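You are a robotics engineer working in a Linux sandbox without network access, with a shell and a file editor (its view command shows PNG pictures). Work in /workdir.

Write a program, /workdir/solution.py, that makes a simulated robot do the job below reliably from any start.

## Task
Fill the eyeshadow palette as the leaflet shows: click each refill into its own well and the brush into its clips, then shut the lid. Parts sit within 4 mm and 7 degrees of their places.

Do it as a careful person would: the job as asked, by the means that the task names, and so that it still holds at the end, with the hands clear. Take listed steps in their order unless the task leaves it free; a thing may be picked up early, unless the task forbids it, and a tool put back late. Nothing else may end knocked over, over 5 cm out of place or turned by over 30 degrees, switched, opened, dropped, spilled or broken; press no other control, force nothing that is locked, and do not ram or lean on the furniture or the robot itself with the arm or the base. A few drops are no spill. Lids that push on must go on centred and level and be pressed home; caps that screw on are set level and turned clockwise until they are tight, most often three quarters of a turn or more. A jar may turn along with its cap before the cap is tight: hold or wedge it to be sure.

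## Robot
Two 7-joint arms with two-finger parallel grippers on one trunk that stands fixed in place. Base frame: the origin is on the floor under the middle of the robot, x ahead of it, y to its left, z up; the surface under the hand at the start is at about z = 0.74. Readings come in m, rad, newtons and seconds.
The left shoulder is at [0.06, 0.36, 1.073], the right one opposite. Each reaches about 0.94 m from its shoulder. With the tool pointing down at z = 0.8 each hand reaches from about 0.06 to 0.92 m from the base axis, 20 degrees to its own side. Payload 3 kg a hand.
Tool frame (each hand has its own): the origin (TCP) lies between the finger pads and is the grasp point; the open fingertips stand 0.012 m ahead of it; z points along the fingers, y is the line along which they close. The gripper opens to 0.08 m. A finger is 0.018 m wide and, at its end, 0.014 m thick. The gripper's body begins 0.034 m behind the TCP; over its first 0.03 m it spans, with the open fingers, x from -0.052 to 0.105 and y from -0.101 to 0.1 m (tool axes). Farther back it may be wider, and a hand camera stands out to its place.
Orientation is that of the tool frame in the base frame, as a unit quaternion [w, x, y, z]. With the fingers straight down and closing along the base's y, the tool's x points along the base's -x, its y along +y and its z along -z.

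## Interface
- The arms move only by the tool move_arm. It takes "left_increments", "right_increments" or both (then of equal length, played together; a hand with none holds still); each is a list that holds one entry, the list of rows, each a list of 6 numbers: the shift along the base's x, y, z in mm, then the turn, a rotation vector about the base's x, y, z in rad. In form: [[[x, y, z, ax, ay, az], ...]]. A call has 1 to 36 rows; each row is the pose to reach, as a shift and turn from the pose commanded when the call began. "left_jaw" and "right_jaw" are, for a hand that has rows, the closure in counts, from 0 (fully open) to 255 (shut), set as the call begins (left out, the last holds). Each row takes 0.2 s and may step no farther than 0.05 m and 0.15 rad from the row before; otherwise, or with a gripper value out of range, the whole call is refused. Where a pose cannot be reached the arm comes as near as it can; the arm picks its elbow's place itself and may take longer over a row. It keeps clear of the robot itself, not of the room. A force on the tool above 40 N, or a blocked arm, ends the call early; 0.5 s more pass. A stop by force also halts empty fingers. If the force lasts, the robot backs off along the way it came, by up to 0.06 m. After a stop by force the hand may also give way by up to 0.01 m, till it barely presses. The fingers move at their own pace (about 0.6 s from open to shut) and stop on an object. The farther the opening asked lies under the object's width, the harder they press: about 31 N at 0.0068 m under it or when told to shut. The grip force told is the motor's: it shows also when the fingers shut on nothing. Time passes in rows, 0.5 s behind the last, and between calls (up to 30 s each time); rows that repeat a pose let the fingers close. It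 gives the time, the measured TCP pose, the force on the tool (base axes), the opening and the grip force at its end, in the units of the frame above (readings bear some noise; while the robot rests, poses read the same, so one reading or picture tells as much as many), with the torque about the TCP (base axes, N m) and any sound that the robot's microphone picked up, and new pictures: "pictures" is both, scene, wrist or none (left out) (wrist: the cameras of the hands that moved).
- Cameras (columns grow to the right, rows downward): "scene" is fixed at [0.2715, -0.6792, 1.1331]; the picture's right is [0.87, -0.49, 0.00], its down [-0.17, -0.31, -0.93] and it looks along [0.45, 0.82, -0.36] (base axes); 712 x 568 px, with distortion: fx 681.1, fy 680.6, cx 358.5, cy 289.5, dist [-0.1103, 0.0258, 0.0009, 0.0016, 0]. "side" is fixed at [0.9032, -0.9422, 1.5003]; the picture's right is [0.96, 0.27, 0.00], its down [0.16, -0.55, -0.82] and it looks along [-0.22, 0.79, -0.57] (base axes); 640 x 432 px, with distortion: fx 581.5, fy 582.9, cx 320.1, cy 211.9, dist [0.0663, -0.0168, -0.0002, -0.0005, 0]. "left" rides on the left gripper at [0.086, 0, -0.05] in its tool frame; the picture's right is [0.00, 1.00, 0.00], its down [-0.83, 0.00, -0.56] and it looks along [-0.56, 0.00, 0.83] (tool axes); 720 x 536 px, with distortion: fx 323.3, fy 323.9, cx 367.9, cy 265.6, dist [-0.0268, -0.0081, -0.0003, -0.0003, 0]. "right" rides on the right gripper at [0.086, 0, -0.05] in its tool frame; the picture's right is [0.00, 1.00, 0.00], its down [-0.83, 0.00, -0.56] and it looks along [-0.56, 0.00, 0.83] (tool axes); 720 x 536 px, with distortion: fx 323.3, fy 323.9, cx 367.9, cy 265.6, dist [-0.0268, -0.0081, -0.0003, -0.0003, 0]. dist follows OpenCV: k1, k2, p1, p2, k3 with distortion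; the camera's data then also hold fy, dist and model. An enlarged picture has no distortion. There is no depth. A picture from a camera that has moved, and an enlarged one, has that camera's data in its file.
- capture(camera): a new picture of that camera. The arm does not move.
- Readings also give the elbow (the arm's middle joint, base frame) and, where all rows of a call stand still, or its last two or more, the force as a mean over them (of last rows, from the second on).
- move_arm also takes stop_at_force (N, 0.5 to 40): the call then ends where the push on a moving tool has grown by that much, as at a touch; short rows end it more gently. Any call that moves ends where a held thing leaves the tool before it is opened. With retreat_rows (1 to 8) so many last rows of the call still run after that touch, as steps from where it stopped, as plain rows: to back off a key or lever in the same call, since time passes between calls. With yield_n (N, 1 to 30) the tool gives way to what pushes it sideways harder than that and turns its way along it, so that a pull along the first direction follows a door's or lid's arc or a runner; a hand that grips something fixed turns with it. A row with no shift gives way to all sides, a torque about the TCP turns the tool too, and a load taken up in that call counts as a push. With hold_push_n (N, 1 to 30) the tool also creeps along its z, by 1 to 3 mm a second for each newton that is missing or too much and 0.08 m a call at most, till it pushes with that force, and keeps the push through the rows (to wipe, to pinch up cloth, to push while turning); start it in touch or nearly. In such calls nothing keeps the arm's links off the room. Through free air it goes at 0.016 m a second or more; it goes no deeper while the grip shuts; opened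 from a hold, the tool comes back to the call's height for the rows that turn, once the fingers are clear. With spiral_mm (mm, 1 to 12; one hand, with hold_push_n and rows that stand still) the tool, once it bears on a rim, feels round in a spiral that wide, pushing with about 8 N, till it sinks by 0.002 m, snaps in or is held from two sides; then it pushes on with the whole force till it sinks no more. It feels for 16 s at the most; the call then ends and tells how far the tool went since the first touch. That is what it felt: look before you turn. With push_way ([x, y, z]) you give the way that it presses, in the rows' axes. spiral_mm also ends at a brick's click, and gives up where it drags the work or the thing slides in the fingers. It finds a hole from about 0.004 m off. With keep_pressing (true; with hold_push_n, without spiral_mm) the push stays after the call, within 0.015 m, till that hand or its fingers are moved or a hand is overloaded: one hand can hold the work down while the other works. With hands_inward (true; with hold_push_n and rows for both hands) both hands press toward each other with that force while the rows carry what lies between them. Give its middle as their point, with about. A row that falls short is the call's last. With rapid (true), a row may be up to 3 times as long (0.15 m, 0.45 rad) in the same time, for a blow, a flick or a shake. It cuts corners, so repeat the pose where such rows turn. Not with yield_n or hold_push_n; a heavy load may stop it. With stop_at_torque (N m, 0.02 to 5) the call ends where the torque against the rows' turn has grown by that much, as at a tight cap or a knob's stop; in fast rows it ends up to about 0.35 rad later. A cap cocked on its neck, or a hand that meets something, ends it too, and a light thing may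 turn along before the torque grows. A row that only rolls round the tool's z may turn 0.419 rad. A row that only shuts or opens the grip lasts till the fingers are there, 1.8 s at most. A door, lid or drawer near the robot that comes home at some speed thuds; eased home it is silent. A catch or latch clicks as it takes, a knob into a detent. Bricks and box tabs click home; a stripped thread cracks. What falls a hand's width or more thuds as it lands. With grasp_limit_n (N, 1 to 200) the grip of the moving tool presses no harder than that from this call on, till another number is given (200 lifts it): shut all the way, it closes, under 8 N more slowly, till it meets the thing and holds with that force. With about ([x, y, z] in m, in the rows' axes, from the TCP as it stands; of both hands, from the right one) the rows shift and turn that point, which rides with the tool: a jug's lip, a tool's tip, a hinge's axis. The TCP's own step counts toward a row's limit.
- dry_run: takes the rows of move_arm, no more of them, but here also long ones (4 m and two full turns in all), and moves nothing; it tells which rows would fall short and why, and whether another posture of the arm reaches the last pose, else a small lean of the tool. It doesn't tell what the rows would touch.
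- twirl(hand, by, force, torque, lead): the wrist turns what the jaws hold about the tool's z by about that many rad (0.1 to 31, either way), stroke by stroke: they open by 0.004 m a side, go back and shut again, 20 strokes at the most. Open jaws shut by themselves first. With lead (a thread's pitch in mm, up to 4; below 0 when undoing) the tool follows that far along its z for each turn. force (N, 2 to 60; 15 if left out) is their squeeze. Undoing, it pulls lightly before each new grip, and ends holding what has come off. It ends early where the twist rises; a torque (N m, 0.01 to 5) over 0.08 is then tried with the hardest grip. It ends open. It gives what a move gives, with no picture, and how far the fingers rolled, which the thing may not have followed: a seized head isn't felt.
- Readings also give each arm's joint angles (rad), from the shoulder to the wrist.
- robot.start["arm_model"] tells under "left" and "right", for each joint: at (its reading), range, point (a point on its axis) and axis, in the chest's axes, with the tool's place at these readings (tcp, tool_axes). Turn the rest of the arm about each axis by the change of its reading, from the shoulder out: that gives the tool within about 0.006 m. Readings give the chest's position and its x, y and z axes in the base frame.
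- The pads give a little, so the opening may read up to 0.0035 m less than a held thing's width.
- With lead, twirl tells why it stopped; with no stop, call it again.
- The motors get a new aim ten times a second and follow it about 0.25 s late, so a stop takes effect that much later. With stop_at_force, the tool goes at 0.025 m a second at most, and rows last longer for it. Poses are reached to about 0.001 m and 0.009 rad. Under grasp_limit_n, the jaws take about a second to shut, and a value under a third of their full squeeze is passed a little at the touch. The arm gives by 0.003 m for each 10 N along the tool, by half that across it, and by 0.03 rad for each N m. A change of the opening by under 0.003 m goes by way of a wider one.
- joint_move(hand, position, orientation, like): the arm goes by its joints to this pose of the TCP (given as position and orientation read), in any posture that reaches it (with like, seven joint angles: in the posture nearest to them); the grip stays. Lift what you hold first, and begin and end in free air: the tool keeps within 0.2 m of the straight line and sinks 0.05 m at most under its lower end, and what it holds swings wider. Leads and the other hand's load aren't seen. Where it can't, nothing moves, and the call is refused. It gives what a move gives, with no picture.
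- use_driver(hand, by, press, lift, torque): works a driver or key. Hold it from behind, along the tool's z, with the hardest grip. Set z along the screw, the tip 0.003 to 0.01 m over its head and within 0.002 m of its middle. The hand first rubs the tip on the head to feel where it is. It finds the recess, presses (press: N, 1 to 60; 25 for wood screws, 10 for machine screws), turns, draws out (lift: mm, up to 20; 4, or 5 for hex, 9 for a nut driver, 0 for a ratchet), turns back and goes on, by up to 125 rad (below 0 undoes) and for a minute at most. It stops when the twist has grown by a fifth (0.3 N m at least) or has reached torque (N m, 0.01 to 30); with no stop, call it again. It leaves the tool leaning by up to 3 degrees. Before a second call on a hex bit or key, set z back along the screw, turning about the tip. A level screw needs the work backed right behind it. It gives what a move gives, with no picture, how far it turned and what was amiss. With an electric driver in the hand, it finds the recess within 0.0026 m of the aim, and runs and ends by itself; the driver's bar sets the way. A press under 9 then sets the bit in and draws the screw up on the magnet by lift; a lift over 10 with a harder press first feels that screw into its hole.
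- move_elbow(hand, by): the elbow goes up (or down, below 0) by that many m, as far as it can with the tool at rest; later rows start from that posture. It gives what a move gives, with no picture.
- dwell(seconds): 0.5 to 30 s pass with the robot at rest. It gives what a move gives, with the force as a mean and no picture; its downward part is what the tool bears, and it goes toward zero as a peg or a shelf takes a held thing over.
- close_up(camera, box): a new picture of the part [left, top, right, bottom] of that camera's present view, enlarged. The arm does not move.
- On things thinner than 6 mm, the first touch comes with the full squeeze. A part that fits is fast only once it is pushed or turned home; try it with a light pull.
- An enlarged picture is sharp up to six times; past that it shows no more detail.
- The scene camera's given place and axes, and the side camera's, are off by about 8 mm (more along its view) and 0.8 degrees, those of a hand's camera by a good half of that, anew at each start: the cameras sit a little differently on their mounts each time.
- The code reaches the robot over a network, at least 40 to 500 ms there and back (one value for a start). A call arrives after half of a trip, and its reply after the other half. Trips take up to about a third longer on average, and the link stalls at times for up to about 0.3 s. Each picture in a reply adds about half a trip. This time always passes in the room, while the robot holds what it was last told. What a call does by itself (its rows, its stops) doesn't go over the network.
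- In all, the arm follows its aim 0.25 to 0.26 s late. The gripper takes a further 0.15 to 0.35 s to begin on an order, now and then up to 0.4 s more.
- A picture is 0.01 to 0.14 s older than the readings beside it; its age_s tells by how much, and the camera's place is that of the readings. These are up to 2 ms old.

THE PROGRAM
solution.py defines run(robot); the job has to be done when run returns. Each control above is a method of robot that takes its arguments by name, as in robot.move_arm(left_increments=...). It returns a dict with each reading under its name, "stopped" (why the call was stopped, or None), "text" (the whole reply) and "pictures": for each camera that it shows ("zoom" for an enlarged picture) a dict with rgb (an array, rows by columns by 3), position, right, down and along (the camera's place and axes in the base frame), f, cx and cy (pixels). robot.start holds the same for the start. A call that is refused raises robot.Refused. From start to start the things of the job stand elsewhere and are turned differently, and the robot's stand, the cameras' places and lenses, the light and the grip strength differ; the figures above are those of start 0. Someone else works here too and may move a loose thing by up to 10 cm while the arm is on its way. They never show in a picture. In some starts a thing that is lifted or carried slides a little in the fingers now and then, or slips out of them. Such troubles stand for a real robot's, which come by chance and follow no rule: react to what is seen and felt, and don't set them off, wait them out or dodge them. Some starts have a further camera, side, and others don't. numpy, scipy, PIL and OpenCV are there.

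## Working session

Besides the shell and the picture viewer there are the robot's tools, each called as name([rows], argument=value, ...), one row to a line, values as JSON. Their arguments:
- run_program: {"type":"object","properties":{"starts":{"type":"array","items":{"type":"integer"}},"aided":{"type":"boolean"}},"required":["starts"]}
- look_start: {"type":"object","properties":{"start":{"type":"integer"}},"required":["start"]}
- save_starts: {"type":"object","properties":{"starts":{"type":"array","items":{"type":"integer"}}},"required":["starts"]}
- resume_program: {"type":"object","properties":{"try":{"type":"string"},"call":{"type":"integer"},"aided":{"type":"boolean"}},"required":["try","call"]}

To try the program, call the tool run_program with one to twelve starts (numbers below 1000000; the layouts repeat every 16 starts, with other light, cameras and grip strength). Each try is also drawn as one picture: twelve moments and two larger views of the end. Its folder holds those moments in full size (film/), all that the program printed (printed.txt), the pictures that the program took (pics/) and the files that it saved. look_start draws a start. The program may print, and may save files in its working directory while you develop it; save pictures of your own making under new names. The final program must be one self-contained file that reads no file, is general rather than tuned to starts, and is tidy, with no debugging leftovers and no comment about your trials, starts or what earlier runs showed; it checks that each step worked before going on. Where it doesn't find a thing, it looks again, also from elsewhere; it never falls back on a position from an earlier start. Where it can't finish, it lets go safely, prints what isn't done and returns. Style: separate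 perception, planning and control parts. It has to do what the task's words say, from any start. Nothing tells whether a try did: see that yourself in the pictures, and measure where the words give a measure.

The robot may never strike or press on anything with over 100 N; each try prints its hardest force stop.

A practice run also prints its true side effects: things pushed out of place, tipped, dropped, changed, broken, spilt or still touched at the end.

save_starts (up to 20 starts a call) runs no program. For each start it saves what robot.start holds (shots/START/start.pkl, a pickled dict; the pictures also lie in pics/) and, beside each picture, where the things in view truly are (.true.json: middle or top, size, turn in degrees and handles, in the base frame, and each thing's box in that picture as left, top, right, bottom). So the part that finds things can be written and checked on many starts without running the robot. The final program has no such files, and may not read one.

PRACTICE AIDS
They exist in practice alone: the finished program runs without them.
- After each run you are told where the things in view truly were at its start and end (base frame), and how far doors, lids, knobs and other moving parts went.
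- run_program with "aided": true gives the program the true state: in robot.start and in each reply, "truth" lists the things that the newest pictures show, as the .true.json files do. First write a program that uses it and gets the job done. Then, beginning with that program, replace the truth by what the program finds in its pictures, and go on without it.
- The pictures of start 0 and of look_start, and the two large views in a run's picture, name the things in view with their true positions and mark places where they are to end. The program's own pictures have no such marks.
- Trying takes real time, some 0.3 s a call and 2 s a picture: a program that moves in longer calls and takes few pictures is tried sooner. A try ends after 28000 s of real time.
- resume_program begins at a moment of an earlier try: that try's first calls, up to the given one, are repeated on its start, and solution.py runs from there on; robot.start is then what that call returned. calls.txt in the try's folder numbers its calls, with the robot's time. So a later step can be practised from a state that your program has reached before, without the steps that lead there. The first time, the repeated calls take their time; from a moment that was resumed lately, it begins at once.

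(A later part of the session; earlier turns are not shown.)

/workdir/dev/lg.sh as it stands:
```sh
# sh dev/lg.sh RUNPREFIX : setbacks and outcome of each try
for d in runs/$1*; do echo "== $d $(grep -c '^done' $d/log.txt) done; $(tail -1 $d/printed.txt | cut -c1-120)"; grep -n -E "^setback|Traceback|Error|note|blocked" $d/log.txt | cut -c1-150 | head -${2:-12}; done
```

```bash
cd /workdir; sh dev/lg.sh 038 20; grep -H -E "tight|met |thud|UNWIND|untwisted" runs/038*/log.txt | cut -c6-170; echo; grep -v -E "aim|unload|twist|examine" runs/038_start106/log.txt | cut -c1-170 | tail -48
```

```text
== runs/038_start105 9 done; the palette is filled and shut
27:setback: the fingers missed the pink
== runs/038_start106 9 done; the palette is filled and shut
18:setback: the case is no longer where it was
== runs/038_start107 9 done; the palette is filled and shut
== runs/038_start108 9 done; the palette is filled and shut
== runs/038_start109 9 done; the palette is filled and shut
54:setback: the left arm was stopped: stopped in row 10 (left hand): the held thing left the tool; the commanded pose is now the measured one
72:setback: the cream lies otherwise than expected
154:setback: the brown lies otherwise than expected
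158:setback: the brown lies otherwise than expected
181:setback: the left arm was stopped: stopped in row 16 (left hand): the held thing left the tool; the commanded pose is now the measured one
== runs/038_start110 9 done; the palette is filled and shut
55:setback: the teal is no longer where it was
== runs/038_start111 9 done; the palette is filled and shut
53:setback: the cream is no longer where it was
== runs/038_start112 9 done; the palette is filled and shut
47:setback: the right arm was stopped: stopped in row 12 (right hand): the held thing left the tool; the commanded pose is now the measured one
== runs/038_start117 9 done; the palette is filled and shut
40:setback: the pink did not snap in
45:setback: the pink did not snap in
54:setback: the case is no longer where it was
== runs/038_start119 9 done; the palette is filled and shut
038_start105/log.txt:   untwisted right [-0.05 -0.87 -0.15  2.83  0.08  0.99 -1.1 ]
038_start105/log.txt:   untwisted left [-0.05 -0.87 -0.15  2.83  0.08  0.99 -1.1 ]
038_start105/log.txt:   untwisted left [-0.05 -0.87 -0.15  2.83  0.07  0.99 -1.09]
038_start105/log.txt:   untwisted left [-0.05 -0.87 -0.15  2.84  0.08  0.99 -1.1 ]
038_start105/log.txt:   untwisted right [-0.05 -0.87 -0.15  2.84  0.07  0.99 -1.09]
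038_start105/log.txt:   untwisted left [-0.05 -0.87 -0.15  2.83  0.07  0.99 -1.09]
038_start105/log.txt:   untwisted right [-0.05 -0.87 -0.15  2.83  0.08  1.   -1.1 ]
038_start106/log.txt:   untwisted right [-0.05 -0.87 -0.16  2.84  0.07  0.99 -1.1 ]
038_start106/log.txt:   untwisted left [-0.05 -0.87 -0.16  2.84  0.07  0.99 -1.09]
038_start106/log.txt:   untwisted right [-0.05 -0.87 -0.15  2.84  0.07  0.99 -1.1 ]
038_start106/log.txt:   untwisted left [-0.05 -0.87 -0.15  2.83  0.08  1.   -1.1 ]
038_start106/log.txt:   untwisted right [-0.05 -0.87 -0.15  2.84  0.08  0.99 -1.09]
038_start106/log.txt:   untwisted right [-0.02 -0.87 -0.18  2.83  0.05  0.99 -1.07]
038_start106/log.txt:   untwisted left [-0.05 -0.87 -0.15  2.83  0.07  0.99 -1.1 ]
038_start107/log.txt:   untwisted right [-0.04 -0.87 -0.17  2.84  0.06  0.99 -1.08]
038_start107/log.txt:   untwisted left [-0.05 -0.87 -0.15  2.83  0.08  0.99 -1.1 ]
038_start107/log.txt:   untwisted right [-0.05 -0.87 -0.15  2.83  0.08  0.99 -1.1 ]
038_start107/log.txt:   untwisted left [-0.05 -0.87 -0.15  2.84  0.08  0.99 -1.1 ]
038_start107/log.txt:   untwisted right [-0.05 -0.87 -0.16  2.84  0.07  0.99 -1.1 ]
038_start107/log.txt:   untwisted left [-0.05 -0.87 -0.15  2.84  0.08  0.99 -1.1 ]
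038_start107/log.txt:   untwisted right [-0.05 -0.87 -0.15  2.83  0.08  0.99 -1.1 ]
038_start107/log.txt:   untwisted right [-0.05 -0.87 -0.15  2.83  0.08  0.99 -1.1 ]
038_start107/log.txt:   untwisted left [-0.05 -0.87 -0.15  2.83  0.08  1.   -1.1 ]
038_start108/log.txt:   untwisted right [-0.05 -0.87 -0.15  2.83  0.07  1.   -1.1 ]
038_start108/log.txt:   untwisted left [-0.02 -0.87 -0.19  2.83  0.04  0.99 -1.07]
038_start108/log.txt:   untwisted right [-0.05 -0.87 -0.15  2.84  0.07  0.99 -1.1 ]
038_start108/log.txt:   untwisted left [-0.04 -0.87 -0.16  2.83  0.07  0.99 -1.09]
038_start108/log.txt:   untwisted right [-0.05 -0.87 -0.15  2.84  0.07  0.99 -1.1 ]
038_start108/log.txt:   untwisted left [-0.06 -0.87 -0.15  2.83  0.08  0.99 -1.1 ]
038_start109/log.txt:   untwisted right [-0.05 -0.87 -0.15  2.83  0.08  0.99 -1.1 ]
038_start109/log.txt:   untwisted left [-0.05 -0.87 -0.15  2.83  0.07  0.99 -1.1 ]
038_start109/log.txt:   untwisted right [-0.05 -0.87 -0.15  2.84  0.07  0.99 -1.1 ]
038_start109/log.txt:   untwisted left [-0.05 -0.87 -0.16  2.83  0.07  0.99 -1.1 ]
038_start109/log.txt:   untwisted left [-0.05 -0.87 -0.15  2.83  0.07  0.99 -1.09]
038_start109/log.txt:   untwisted right [-0.05 -0.87 -0.16  2.84  0.07  0.99 -1.1 ]
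038_start109/log.txt:   untwisted left [-0.03 -0.87 -0.17  2.84  0.06  0.99 -1.08]
038_start109/log.txt:   untwisted right [-0.05 -0.87 -0.15  2.84  0.08  0.99 -1.1 ]
038_start109/log.txt:   untwisted left [-0.05 -0.87 -0.15  2.83  0.07  0.99 -1.1 ]
038_start109/log.txt:   untwisted right [-0.05 -0.87 -0.15  2.84  0.08  0.99 -1.1 ]
038_start109/log.txt:   untwisted left [-0.04 -0.87 -0.16  2.83  0.06  0.99 -1.09]
038_start109/log.txt:   untwisted right [-0.06 -0.87 -0.15  2.84  0.08  0.99 -1.1 ]
038_start109/log.txt:   untwisted left [-0.05 -0.87 -0.15  2.83  0.08  1.   -1.1 ]
038_start109/log.txt:   untwisted right [-0.05 -0.87 -0.15  2.84  0.07  0.99 -1.1 ]
038_start109/log.txt:   untwisted left [-0.05 -0.86 -0.15  2.83  0.07  1.   -1.09]
038_start109/log.txt:   untwisted right [-0.01 -0.87 -0.19  2.83  0.04  0.99 -1.07]
038_start109/log.txt:   untwisted left [-0.05 -0.87 -0.15  2.83  0.08  0.99 -1.1 ]
038_start109/log.txt:   untwisted right [-0.05 -0.87 -0.15  2.84  0.07  0.99 -1.1 ]
038_start110/log.txt:   untwisted right [-0.03 -0.87 -0.17  2.84  0.05  0.99 -1.08]
038_start110/log.txt:   untwisted left [-0.05 -0.87 -0.15  2.83  0.07  0.99 -1.1 ]
038_start110/log.txt:   untwisted right [-0.05 -0.87 -0.15  2.84  0.07  0.99 -1.09]
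038_start110/log.txt:   untwisted left [-0.05 -0.87 -0.15  2.83  0.08  0.99 -1.1 ]
038_start110/log.txt:   untwisted right [-0.05 -0.87 -0.15  2.83  0.07  0.99 -1.1 ]
038_start110/log.txt:   untwisted left [-0.05 -0.87 -0.15  2.83  0.08  0.99 -1.1 ]
038_start110/log.txt:   untwisted right [-0.05 -0.87 -0.15  2.83  0.08  0.99 -1.1 ]
038_start110/log.txt:   untwisted left [-0.05 -0.87 -0.15  2.83  0.07  0.99 -1.1 ]
038_start110/log.txt:   untwisted right [-0.05 -0.87 -0.15  2.83  0.07  0.99 -1.1 ]
038_start110/log.txt:   untwisted left [-0.05 -0.87 -0.15  2.84  0.08  0.99 -1.1 ]
038_start111/log.txt:   untwisted left [-0.03 -0.87 -0.17  2.84  0.06  0.99 -1.09]
038_start111/log.txt:   untwisted right [-0.05 -0.87 -0.15  2.83  0.07  0.99 -1.1 ]
038_start111/log.txt:   untwisted right [-0.05 -0.87 -0.15  2.84  0.07  0.99 -1.1 ]
038_start111/log.txt:   untwisted left [-0.05 -0.87 -0.15  2.83  0.07  0.99 -1.09]
038_start111/log.txt:   untwisted left [-0.05 -0.87 -0.15  2.84  0.07  0.99 -1.1 ]
038_start111/log.txt:   untwisted right [-0.05 -0.87 -0.15  2.83  0.08  1.   -1.1 ]
038_start111/log.txt:   untwisted left [-0.05 -0.87 -0.15  2.84  0.08  0.99 -1.1 ]
038_start111/log.txt:   untwisted right [-0.05 -0.87 -0.15  2.83  0.07  0.99 -1.1 ]
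038_start111/log.txt:   untwisted left [-0.05 -0.87 -0.15  2.83  0.07  0.99 -1.1 ]
038_start111/log.txt:   untwisted right [-0.05 -0.87 -0.15  2.83  0.08  0.99 -1.1 ]
038_start111/log.txt:   untwisted left [-0.04 -0.87 -0.16  2.83  0.07  0.99 -1.09]
038_start112/log.txt:   untwisted right [-0.05 -0.87 -0.15  2.83  0.07  1.   -1.1 ]
038_start112/log.txt:   untwisted left [-0.04 -0.87 -0.16  2.84  0.07  0.99 -1.09]
038_start112/log.txt:   tight 20 right 1 [14. 14.] [0 0] 11 [-0.1 38. ] 14.0
038_start112/log.txt:   untwisted right [-0.05 -0.87 -0.15  2.84  0.08  0.99 -1.1 ]
038_start112/log.txt:   untwisted left [-0.05 -0.87 -0.15  2.84  0.07  0.99 -1.1 ]
038_start112/log.txt:   untwisted right [-0.05 -0.86 -0.16  2.83  0.08  0.99 -1.1 ]
038_start112/log.txt:   untwisted right [-0.05 -0.87 -0.15  2.83  0.08  0.99 -1.1 ]
038_start112/log.txt:   untwisted left [-0.05 -0.87 -0.15  2.83  0.07  0.99 -1.09]
038_start112/log.txt:   untwisted right [-0.05 -0.87 -0.15  2.84  0.08  0.99 -1.1 ]
038_start117/log.txt:   untwisted right [-0.04 -0.87 -0.16  2.83  0.07  0.99 -1.09]
038_start117/log.txt:   untwisted left [-0.02 -0.87 -0.18  2.84  0.05  0.99 -1.08]
038_start117/log.txt:   untwisted right [-0.05 -0.87 -0.15  2.83  0.08  0.99 -1.1 ]
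038_start117/log.txt:   untwisted left [-0.04 -0.87 -0.17  2.84  0.06  0.99 -1.09]
038_start117/log.txt:   untwisted right [-0.05 -0.87 -0.15  2.84  0.07  0.99 -1.1 ]
038_start117/log.txt:   untwisted right [-0.04 -0.87 -0.16  2.83  0.07  0.99 -1.1 ]
038_start117/log.txt:   untwisted left [-0.05 -0.87 -0.15  2.84  0.07  0.99 -1.1 ]
038_start117/log.txt:   untwisted right [-0.05 -0.87 -0.15  2.83  0.07  1.   -1.09]
038_start117/log.txt:   untwisted left [-0.05 -0.87 -0.15  2.84  0.08  0.99 -1.1 ]
038_start117/log.txt:   untwisted right [-0.05 -0.87 -0.15  2.83  0.08  0.99 -1.1 ]
038_start117/log.txt:   untwisted left [-0.05 -0.87 -0.15  2.84  0.08  0.99 -1.1 ]
038_start119/log.txt:   untwisted right [-0.05 -0.87 -0.15  2.83  0.08  0.99 -1.1 ]
038_start119/log.txt:   untwisted right [-0.05 -0.87 -0.15  2.83  0.08  1.   -1.1 ]
038_start119/log.txt:   untwisted left [-0.05 -0.87 -0.15  2.83  0.07  0.99 -1.1 ]
038_start119/log.txt:   untwisted right [-0.05 -0.87 -0.15  2.84  0.08  0.99 -1.1 ]
038_start119/log.txt:   untwisted right [-0.05 -0.87 -0.15  2.84  0.08  0.99 -1.1 ]
038_start119/log.txt:   untwisted left [-0.05 -0.87 -0.16  2.83  0.07  0.99 -1.1 ]
038_start119/log.txt:   untwisted left [-0.05 -0.87 -0.15  2.83  0.07  0.99 -1.1 ]

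  watch 127 192 0.8 False
  held w 0.0308 [600.5 294.4 747.1] tilt 0.4 yaw -3
  before press [-0.09  0.25  1.67] 0.3
   call 155 move_arm stopped in row 11 (left hand): F; the commanded  ['heard: snap']
  press True 0.7755 [0.0, 0.2, 0.7]
done: putting in the cream
 pick 156 teal right grip[ 0.   0.  13.5] p-0.0 [ 0.77 -0.19  0.76 -0.    0.    0.18] 0.45
  watch 160 176 0.8 False
  held w 0.031 [ 768.7 -189.7  745.3] tilt 0.6 yaw 10
  before press [ 1.04 -0.34  0.63] 0.3
   call 180 move_arm stopped in row 6 (right hand): F; the commanded  ['heard: snap']
  press True 0.7757 [0.3, 1.0, -0.1]
done: putting in the teal
 pick 181 brown left grip[ 0.   0.  14.8] p-0.0 [ 0.71  0.33  0.77 -0.26  0.07 -0.74] 0.53
  watch 185 184 0.69 False
  held w 0.0307 [704.8 322.9 751.4] tilt 15.8 yaw -41
  before press [ 1.18 -0.41  0.99] 0.4
   call 213 move_arm stopped in row 8 (left hand): F; the commanded p ['heard: snap']
  press True 0.7755 [-0.3, 1.2, 1.2]
done: putting in the brown
 pick 214 orange left grip[ 0.   0.  14.8] p-0.0 [ 0.77  0.3   0.77 -0.44  0.12 -1.33] 0.63
  watch 217 186 0.68 False
  held w 0.0309 [768.2 293.2 754.2] tilt 26.6 yaw 106
  before press [ 0.37 -0.26  0.98] 1.2
   call 236 move_arm stopped in row 7 (left hand): F; the commanded p ['heard: snap']
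  press True 0.7758 [-0.5, 0.1, 1.5]
done: putting in the orange
 pick 237 brush right grip[0. 0. 9.] p-0.0 [ 0.68 -0.12  0.75 -0.    0.01  0.04] 0.58
  watch 241 182 0.56 False
  held w 0.0095 [ 677.9 -114.5  745.8] tilt 0.5 yaw 2
  before press [2.35 0.45 0.11] 0.6
   call 261 move_arm stopped in row 5 (right hand): F; the commanded  ['heard: snap']
  press True 0.7791 [-0.4, -0.4, 0.0]
  dragged [-0.23 -2.34  0.01  0.    0.    0.  ] [ 642.3     3.8   778.9    -1.41   -1.41 1572.21] [0.1, 2.1, 2.3] t: 469.3 left_position: [0.3799, 0.4001, 1.0804] left_or
  press True 0.7789 [0.0, 0.1, 0.8]
done: putting in the brush
 case 266 [688.1  -0.9 753.4] tilt 0.5 yaw -6 None
  watch 269 180 0.54 False
 stroke 270 right 0.09 [ 0.73 -0.07  0.85 -0.1  -1.05  3.05] [ 0.79 -0.08  0.83 -0.04 -0.36  3.05]
  swept 271 [ 792.2   -78.8   829.4   -43.56 -356.14 3044.01] [-0.1, -1.0, 0.2] 0.016 0.0
  swept 273 [  731.7    -73.7    846.1   -105.76 -1047.32  3039.83] [0.6, -1.1, -1.4] 0.0023 13.3
  watch 280 180 0.54 False
 stroke 281 right 0.17 [ 0.78 -0.01  0.87  0.09 -0.15 -0.1 ] [ 0.64  0.    0.78  0.09 -0.15 -0.1 ]
   call 284 move_arm None ['heard: click']
  swept 284 [ 641.4     2.    789.2    90.97 -150.74  -96.41] [-0.4, -0.1, 0.0] 0.0 18.2
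  press True 0.7851 [-0.7, 0.3, 1.9]
done: shutting the lid
the palette is filled and shut
```

View /workdir/runs/038_start106/film.png

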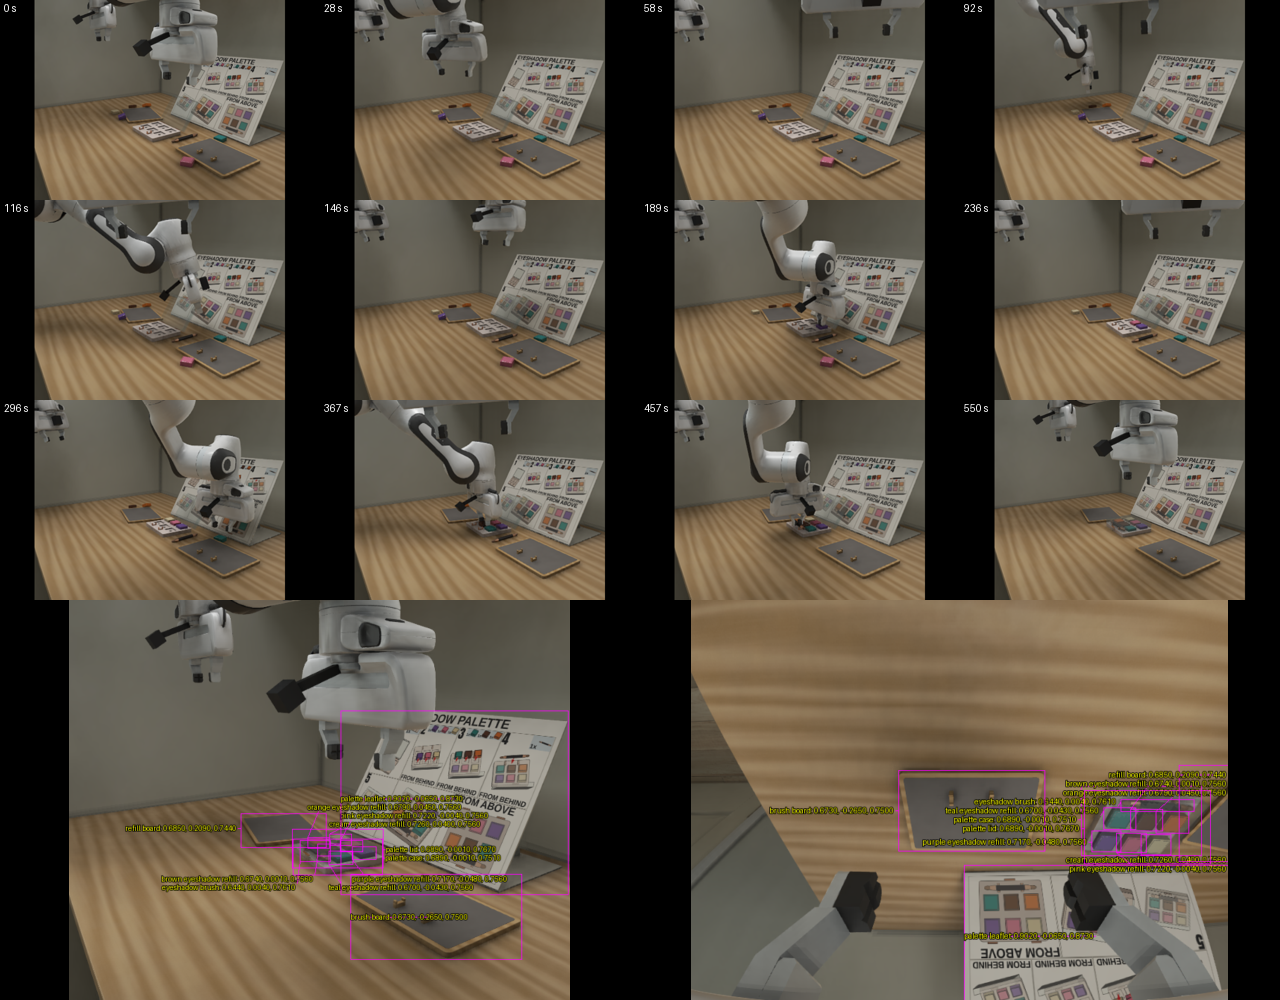

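```bash
cd /workdir; grep -v -E "unload|twist" runs/038_start106/log.txt | cut -c1-150 | head -20; echo ==117; grep -v -E "twist" runs/038_start117/log.txt | sed -n '/done: putting in the purple/,/done: putting in the pink/p' | cut -c1-170; echo ==109; grep -v -E "twist|aim|unload|watch" runs/038_start109/log.txt | sed -n '/done: putting in the pink/,/done: putting in the orange/p' | cut -c1-150
```

```text
 calib [630.2  -7.8 753.2] tilt 0.0 yaw 2 0.6 [array([-3.2,  2.2,  8.7]), array([-2.6,  0.2, -1.5])]
 examine 45 brown 1 [704.4 323.1 751.8] tilt 15.7 yaw -41 
 examine 47 orange 1 [769.  293.8 754.6] tilt 26.3 yaw 106 
 examine 49 cream 3 [600.9 293.9 746.7] tilt 0.1 yaw -3 
 examine 51 purple 1 [592.8 200.  751.1] tilt 19.2 yaw -20 
 examine 56 brush 3 [ 679.2 -115.6  746. ] tilt 0.5 yaw 3 
 examine 59 teal 1 [ 769.8 -191.5  746.9] tilt 0.2 yaw 10 
 examine 61 pink 1 [ 576.1 -254.9  745.4] tilt 0.3 yaw -55 
done: finding the things
 pick 61 purple left grip[ 0.  0. 10.] p-0.0 [ 0.59  0.2   0.76 -0.08 -0.33 -0.34] 0.35
  watch 63 210 0.12 True
setback: the case is no longer where it was
 examine 65 purple 1 [593.  200.2 751. ] tilt 19.5 yaw -20 
 pick 78 purple right grip[ 0.  0. 10.] p-0.0 [ 0.59  0.2   0.76 -0.09 -0.33 -0.34] 0.35
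  held w 0.0314 [592.5 201.2 750.8] tilt 19.8 yaw -20
  aim 88 grip[-0.3  1.3 10.7] p-0.0 miss [ 1.35  0.47 22.62] [-0.1  0.3 -0.1] drop 5.3
  aim 91 grip[-0.2  1.  10.6] p0.2 miss [-1.43 -0.65  0.21] [0.3 0.2 0. ] drop 5.3
  aim 93 grip[-0.4  0.7 10. ] p0.0 miss [ 0.45  0.44 -0.21] [ 0.1 -0.2  0.1] drop 5.3
  before press [0.63 0.43 1.28] 0.3
   call 100 move_arm stopped in row 8 (right hand): F; the commanded  ['heard: snap']
==117
done: putting in the purple
 pick 86 pink right grip[ 0.   0.  14.8] p-0.0 [ 0.54 -0.31  0.76 -0.01  0.   -0.13] 0.39
  watch 88 204 0.86 False
  unload False [0.18] 0.1
  held w 0.0315 [ 543.8 -307.8  744.9] tilt 0.1 yaw -8
  aim 96 grip[ 0.   0.2 14.8] p-0.4 miss [-0.23 -0.89 20.41] [ 0.2  0.7 -0.2] drop 5.3
  aim 99 grip[-0.3  0.1 14.8] p-0.5 miss [-0.05 -0.8   0.93] [-0.2 -0.   0.1] drop 5.3
  aim 101 grip[-0.1  0.3 14.6] p-0.6 miss [-0.04 -0.82  0.87] [-0.3  0.1 -0. ] drop 5.3
  aim 103 grip[-0.2  0.4 14.5] p-0.5 miss [ 0.22 -0.8   0.22] [-0.4  0.2 -0.2] drop 5.8
  aim 105 grip[ 0.2  0.1 14.6] p-0.5 miss [ 0.38 -0.71  0.6 ] [ 0.2 -0.2 -0.3] drop 5.8
  aim 107 grip[ 0.1  0.4 14.8] p-0.5 miss [ 0.24 -0.64  1.09] [ 0.2 -0.2 -0. ] drop 5.3
  unload True [10.22, 0] -0.1
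  before press [1.78 0.41 1.98] 11.7
  press True 0.7806 [1.0, -0.3, 0.8]
  press True 0.7803 [-0.2, -0.3, 3.5]
setback: the pink did not snap in
 examine 119 pink 1 [694.8 -53.3 756.1] tilt 10.4 yaw 7 
  before press [ 1.42 -2.09  1.43] 10.5
  press True 0.7804 [0.8, -0.7, 2.0]
  press True 0.7803 [0.5, -0.6, 1.5]
setback: the pink did not snap in
 examine 126 pink 1 [695.  -55.7 754.9] tilt 0.2 yaw 7 
  before press [ 1.27 -4.47  0.29] 0.6
   call 128 move_arm None ['heard: snap']
  press True 0.7755 [-0.4, 0.3, 0.4]
done: putting in the pink
==109
done: putting in the pink
 pick 129 cream left grip[-2.4  0.  17.3] p24.0 [ 0.86  0.1   0.76  0.06 -0.42 -2.99] 1.49
  held w 0.0308 [868.9  97.  746.9] tilt 0.3 yaw 8
   call 143 move_arm stopped in row 10 (left hand): the held thing left the tool; the commanded pose is now the measured  []
setback: the left arm was stopped: stopped in row 10 (left hand): the held thing left the tool; the commanded pose is now the measured one
 examine 146 cream 1 [729.8 -84.3 748.9] tilt 90.7 yaw 43 
 shove 146 cream [729.8 -84.3 748.9] tilt 90.7 yaw 43 2.019813231315334 right [ 0.71 -0.07  0.77  0.    0.21 -1.31] [ 0.02 -0.02 -0.  ] False
  shoved to 156 [ 745.9 -101.9  748.9] tilt 90.7 yaw 43
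 examine 168 cream 1 None 
 examine 193 cream 4 [824.5 -66.3 746.8] tilt 179.8 yaw -169 
 shove 193 cream [824.5 -66.3 746.8] tilt 179.8 yaw -169 1.9533556872913826 right [ 0.83 -0.06  0.77  0.   -0.35 -0.  ] [-0.    0.04  0.  ] True
  press True 0.7685 [-0.4, -0.2, -0.2]
  dragged [-0.65 39.99  0.    0.    0.    0.  ] [ 827.3   -19.9   768.5     0.   -349.69    0.  ] [-1.2, -1.8, 5.2] t: 457.1 left_position: [0.38, 0.3
  shoved to 203 [824.  -25.9 746.8] tilt 179.8 yaw -169
 examine 205 cream 1 [824.1 -26.  746.4] tilt 179.8 yaw -169 
 pick 205 cream left grip[ 4.5  0.  23. ] p46.0 [ 0.82 -0.01  0.76 -0.79 -0.15  1.77] 1.54
setback: the cream lies otherwise than expected
 examine 216 cream 1 [824.3 -25.9 747.4] tilt 179.5 yaw -169 
 shove 216 cream [824.3 -25.9 747.4] tilt 179.5 yaw -169 1.858806350319644 right [ 0.82 -0.03  0.77 -0.17 -0.52  2.88] [-0.01  0.04  0.  ] True
  press True 0.7694 [0.3, 0.2, 0.7]
  dragged [-14.21  37.39   0.     0.     0.     0.  ] [ 805.8     4.9   769.3  -174.94 -530.55 2876.63] [0.9, -0.8, 4.1] t: 526.8 left_position: [0.38
  shoved to 227 [810.8  11.5 747.4] tilt 179.5 yaw -169
 examine 233 cream 1 None 
 examine 254 cream 4 [809.2   9.7 746.6] tilt 179.7 yaw -169 
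 pick 254 cream left grip[ 0.9  0.  17.3] p38.0 [ 0.8   0.01  0.76  0.12 -0.65 -2.95] 0.71
  held w 0.0315 [809.5   9.9 747. ] tilt 179.7 yaw -169
 lay 266 4
 examine 277 cream 1 [569.2  30.4 747.8] tilt 179.3 yaw 0 
 pick 277 cream left grip[ 1.1  0.  16.5] p46.0 [ 0.57  0.04  0.76 -0.79 -0.    1.58] 0.68
  held w 0.0313 [569.3  30.5 747. ] tilt 179.3 yaw 0
 lay 287 4
 examine 302 cream 1 [568.   32.3 756.4] tilt 90.1 yaw -103 
 shove 302 cream [568.   32.3 756.4] tilt 90.1 yaw -103 0.0 left [ 0.59  0.02  0.78  0.   -0.    0.  ] [-0.02  0.01 -0.  ] False
  shoved to 307 [546.8  45.4 756.4] tilt 90.1 yaw -103
 examine 309 cream 1 [550.   42.7 747.2] tilt 0.1 yaw -30 
 pick 309 cream left grip[ 0.5  0.  15.8] p-8.0 [ 0.55  0.04  0.76 -0.12  0.07 -2.1 ] 0.63
  held w 0.0308 [549.7  42.5 747.2] tilt 0.4 yaw -30
  before press [0.1  0.29 1.82] 0.9
   call 334 move_arm stopped in row 11 (left hand): F; the commanded  ['heard: snap']
  press True 0.7783 [0.3, 0.2, 0.4]
done: putting in the cream
 pick 335 teal right grip[ 0.1  0.  11.1] p8.0 [ 0.85 -0.38  0.77 -0.1  -0.1   2.35] 0.51
  held w 0.0312 [ 847.  -379.5  754.5] tilt 0.8 yaw 135
  before press [-1.01 -0.51  0.69] 0.9
   call 361 move_arm stopped in row 5 (right hand): F; the commanded  ['heard: snap']
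  press True 0.7754 [-0.5, -0.4, 0.4]
done: putting in the teal
 shove 362 brown [858.6  35.6 746.9] tilt 0.6 yaw -38 2.257276433539211 left [ 0.85  0.04  0.77 -0.17 -0.7  -3.4 ] [-0.07 -0.03  0.  ] True
  press True 0.7692 [0.4, -0.3, 0.3]
  dragged [-74.28 -29.71   0.     0.     0.     0.  ] [  778.3      8.7    769.1   -172.63  -704.79 -3407.54] [1.1, 0.9, 2.9] t: 874.9 left_position: 
  shoved to 375 [784.5   6.  746.9] tilt 0.6 yaw -38
 examine 381 brown 1 [784.6   6.1 746.1] tilt 0.2 yaw -38 
 pick 381 brown left grip[ 0.5  0.  15.8] p-8.0 [ 0.78  0.01  0.76 -0.09 -0.11 -0.67] 1.29
setback: the brown lies otherwise than expected
 examine 386 brown 1 [784.6   6.4 746.4] tilt 0.3 yaw 141 
 pick 386 brown left grip[-0.5  0.  15.8] p8.0 [ 0.78  0.01  0.76 -0.09 -0.11 -3.81] 1.32
setback: the brown lies otherwise than expected
 examine 396 brown 1 [784.2   5.7 746.4] tilt 0.4 yaw 142 
 shove 396 brown [784.2   5.7 746.4] tilt 0.4 yaw 142 1.614508527284534 left [ 0.79  0.01  0.77 -0.17 -0.17 -0.79] [0.01 0.04 0.  ] True
  press True 0.768 [-0.3, 0.0, -0.2]
  dragged [ 5.59 39.61  0.    0.    0.    0.  ] [ 794.3    47.1   768.1  -178.22 -173.5  -785.71] [-0.2, -1.1, 3.2] t: 945.6 left_position: [0.7943, 0
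  shoved to 403 [790.   44.6 746.4] tilt 0.4 yaw 142
 examine 405 brown 1 [788.9  46.1 746.3] tilt 0.5 yaw 142 
 pick 405 brown left grip[ 0.5  0.  15.8] p-8.0 [ 0.79  0.05  0.76 -0.09 -0.12 -0.67] 0.67
  held w 0.0305 [787.7  47.4 747.3] tilt 2.3 yaw 141
  before press [-0.32 -0.31  1.22] 0.5
   call 425 move_arm stopped in row 8 (left hand): F; the commanded p ['heard: snap']
  press True 0.7756 [0.2, -0.1, 1.0]
done: putting in the brown
 pick 426 orange left grip[ 0.   0.  14.8] p-0.0 [0.83 0.32 0.76 0.   0.   0.65] 0.5
  held w 0.0316 [828.6 324.7 745.9] tilt 0.6 yaw -53
   call 436 move_arm stopped in row 16 (left hand): the held thing left the tool; the commanded pose is now the measured  []
setback: the left arm was stopped: stopped in row 16 (left hand): the held thing left the tool; the commanded pose is now the measured one
 examine 441 orange 1 None 
 examine 458 orange 2 [793.3 210.9 755. ] tilt 0.3 yaw 23 
 pick 458 orange left grip[ 0.   0.  14.8] p-0.0 [ 0.79  0.21  0.77 -0.    0.    0.41] 0.39
  held w 0.0309 [793.8 212.5 755.5] tilt 0.4 yaw 24
  before press [-0.1   0.89  0.63] 0.3
   call 479 move_arm stopped in row 8 (left hand): F; the commanded p ['heard: snap']
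  press True 0.7755 [0.3, 0.4, 0.2]
done: putting in the orange
```

```bash
cd /workdir; ls; wc -l src/*; cat mk.sh
```

```text
build.py
dev
mk.sh
pics
runs
shots
solution.py
src
start0
   208 src/0_geometry.py
   716 src/1_perception.py
   687 src/2_planning.py
   168 src/3_control.py
   511 src/4_job.py
  2290 total
cat src/[0-9]_*.py > build.py
[ "$1" = s ] && cp build.py solution.py
[ "$1" = d ] && cat build.py dev/dbg.py > solution.py
true
```

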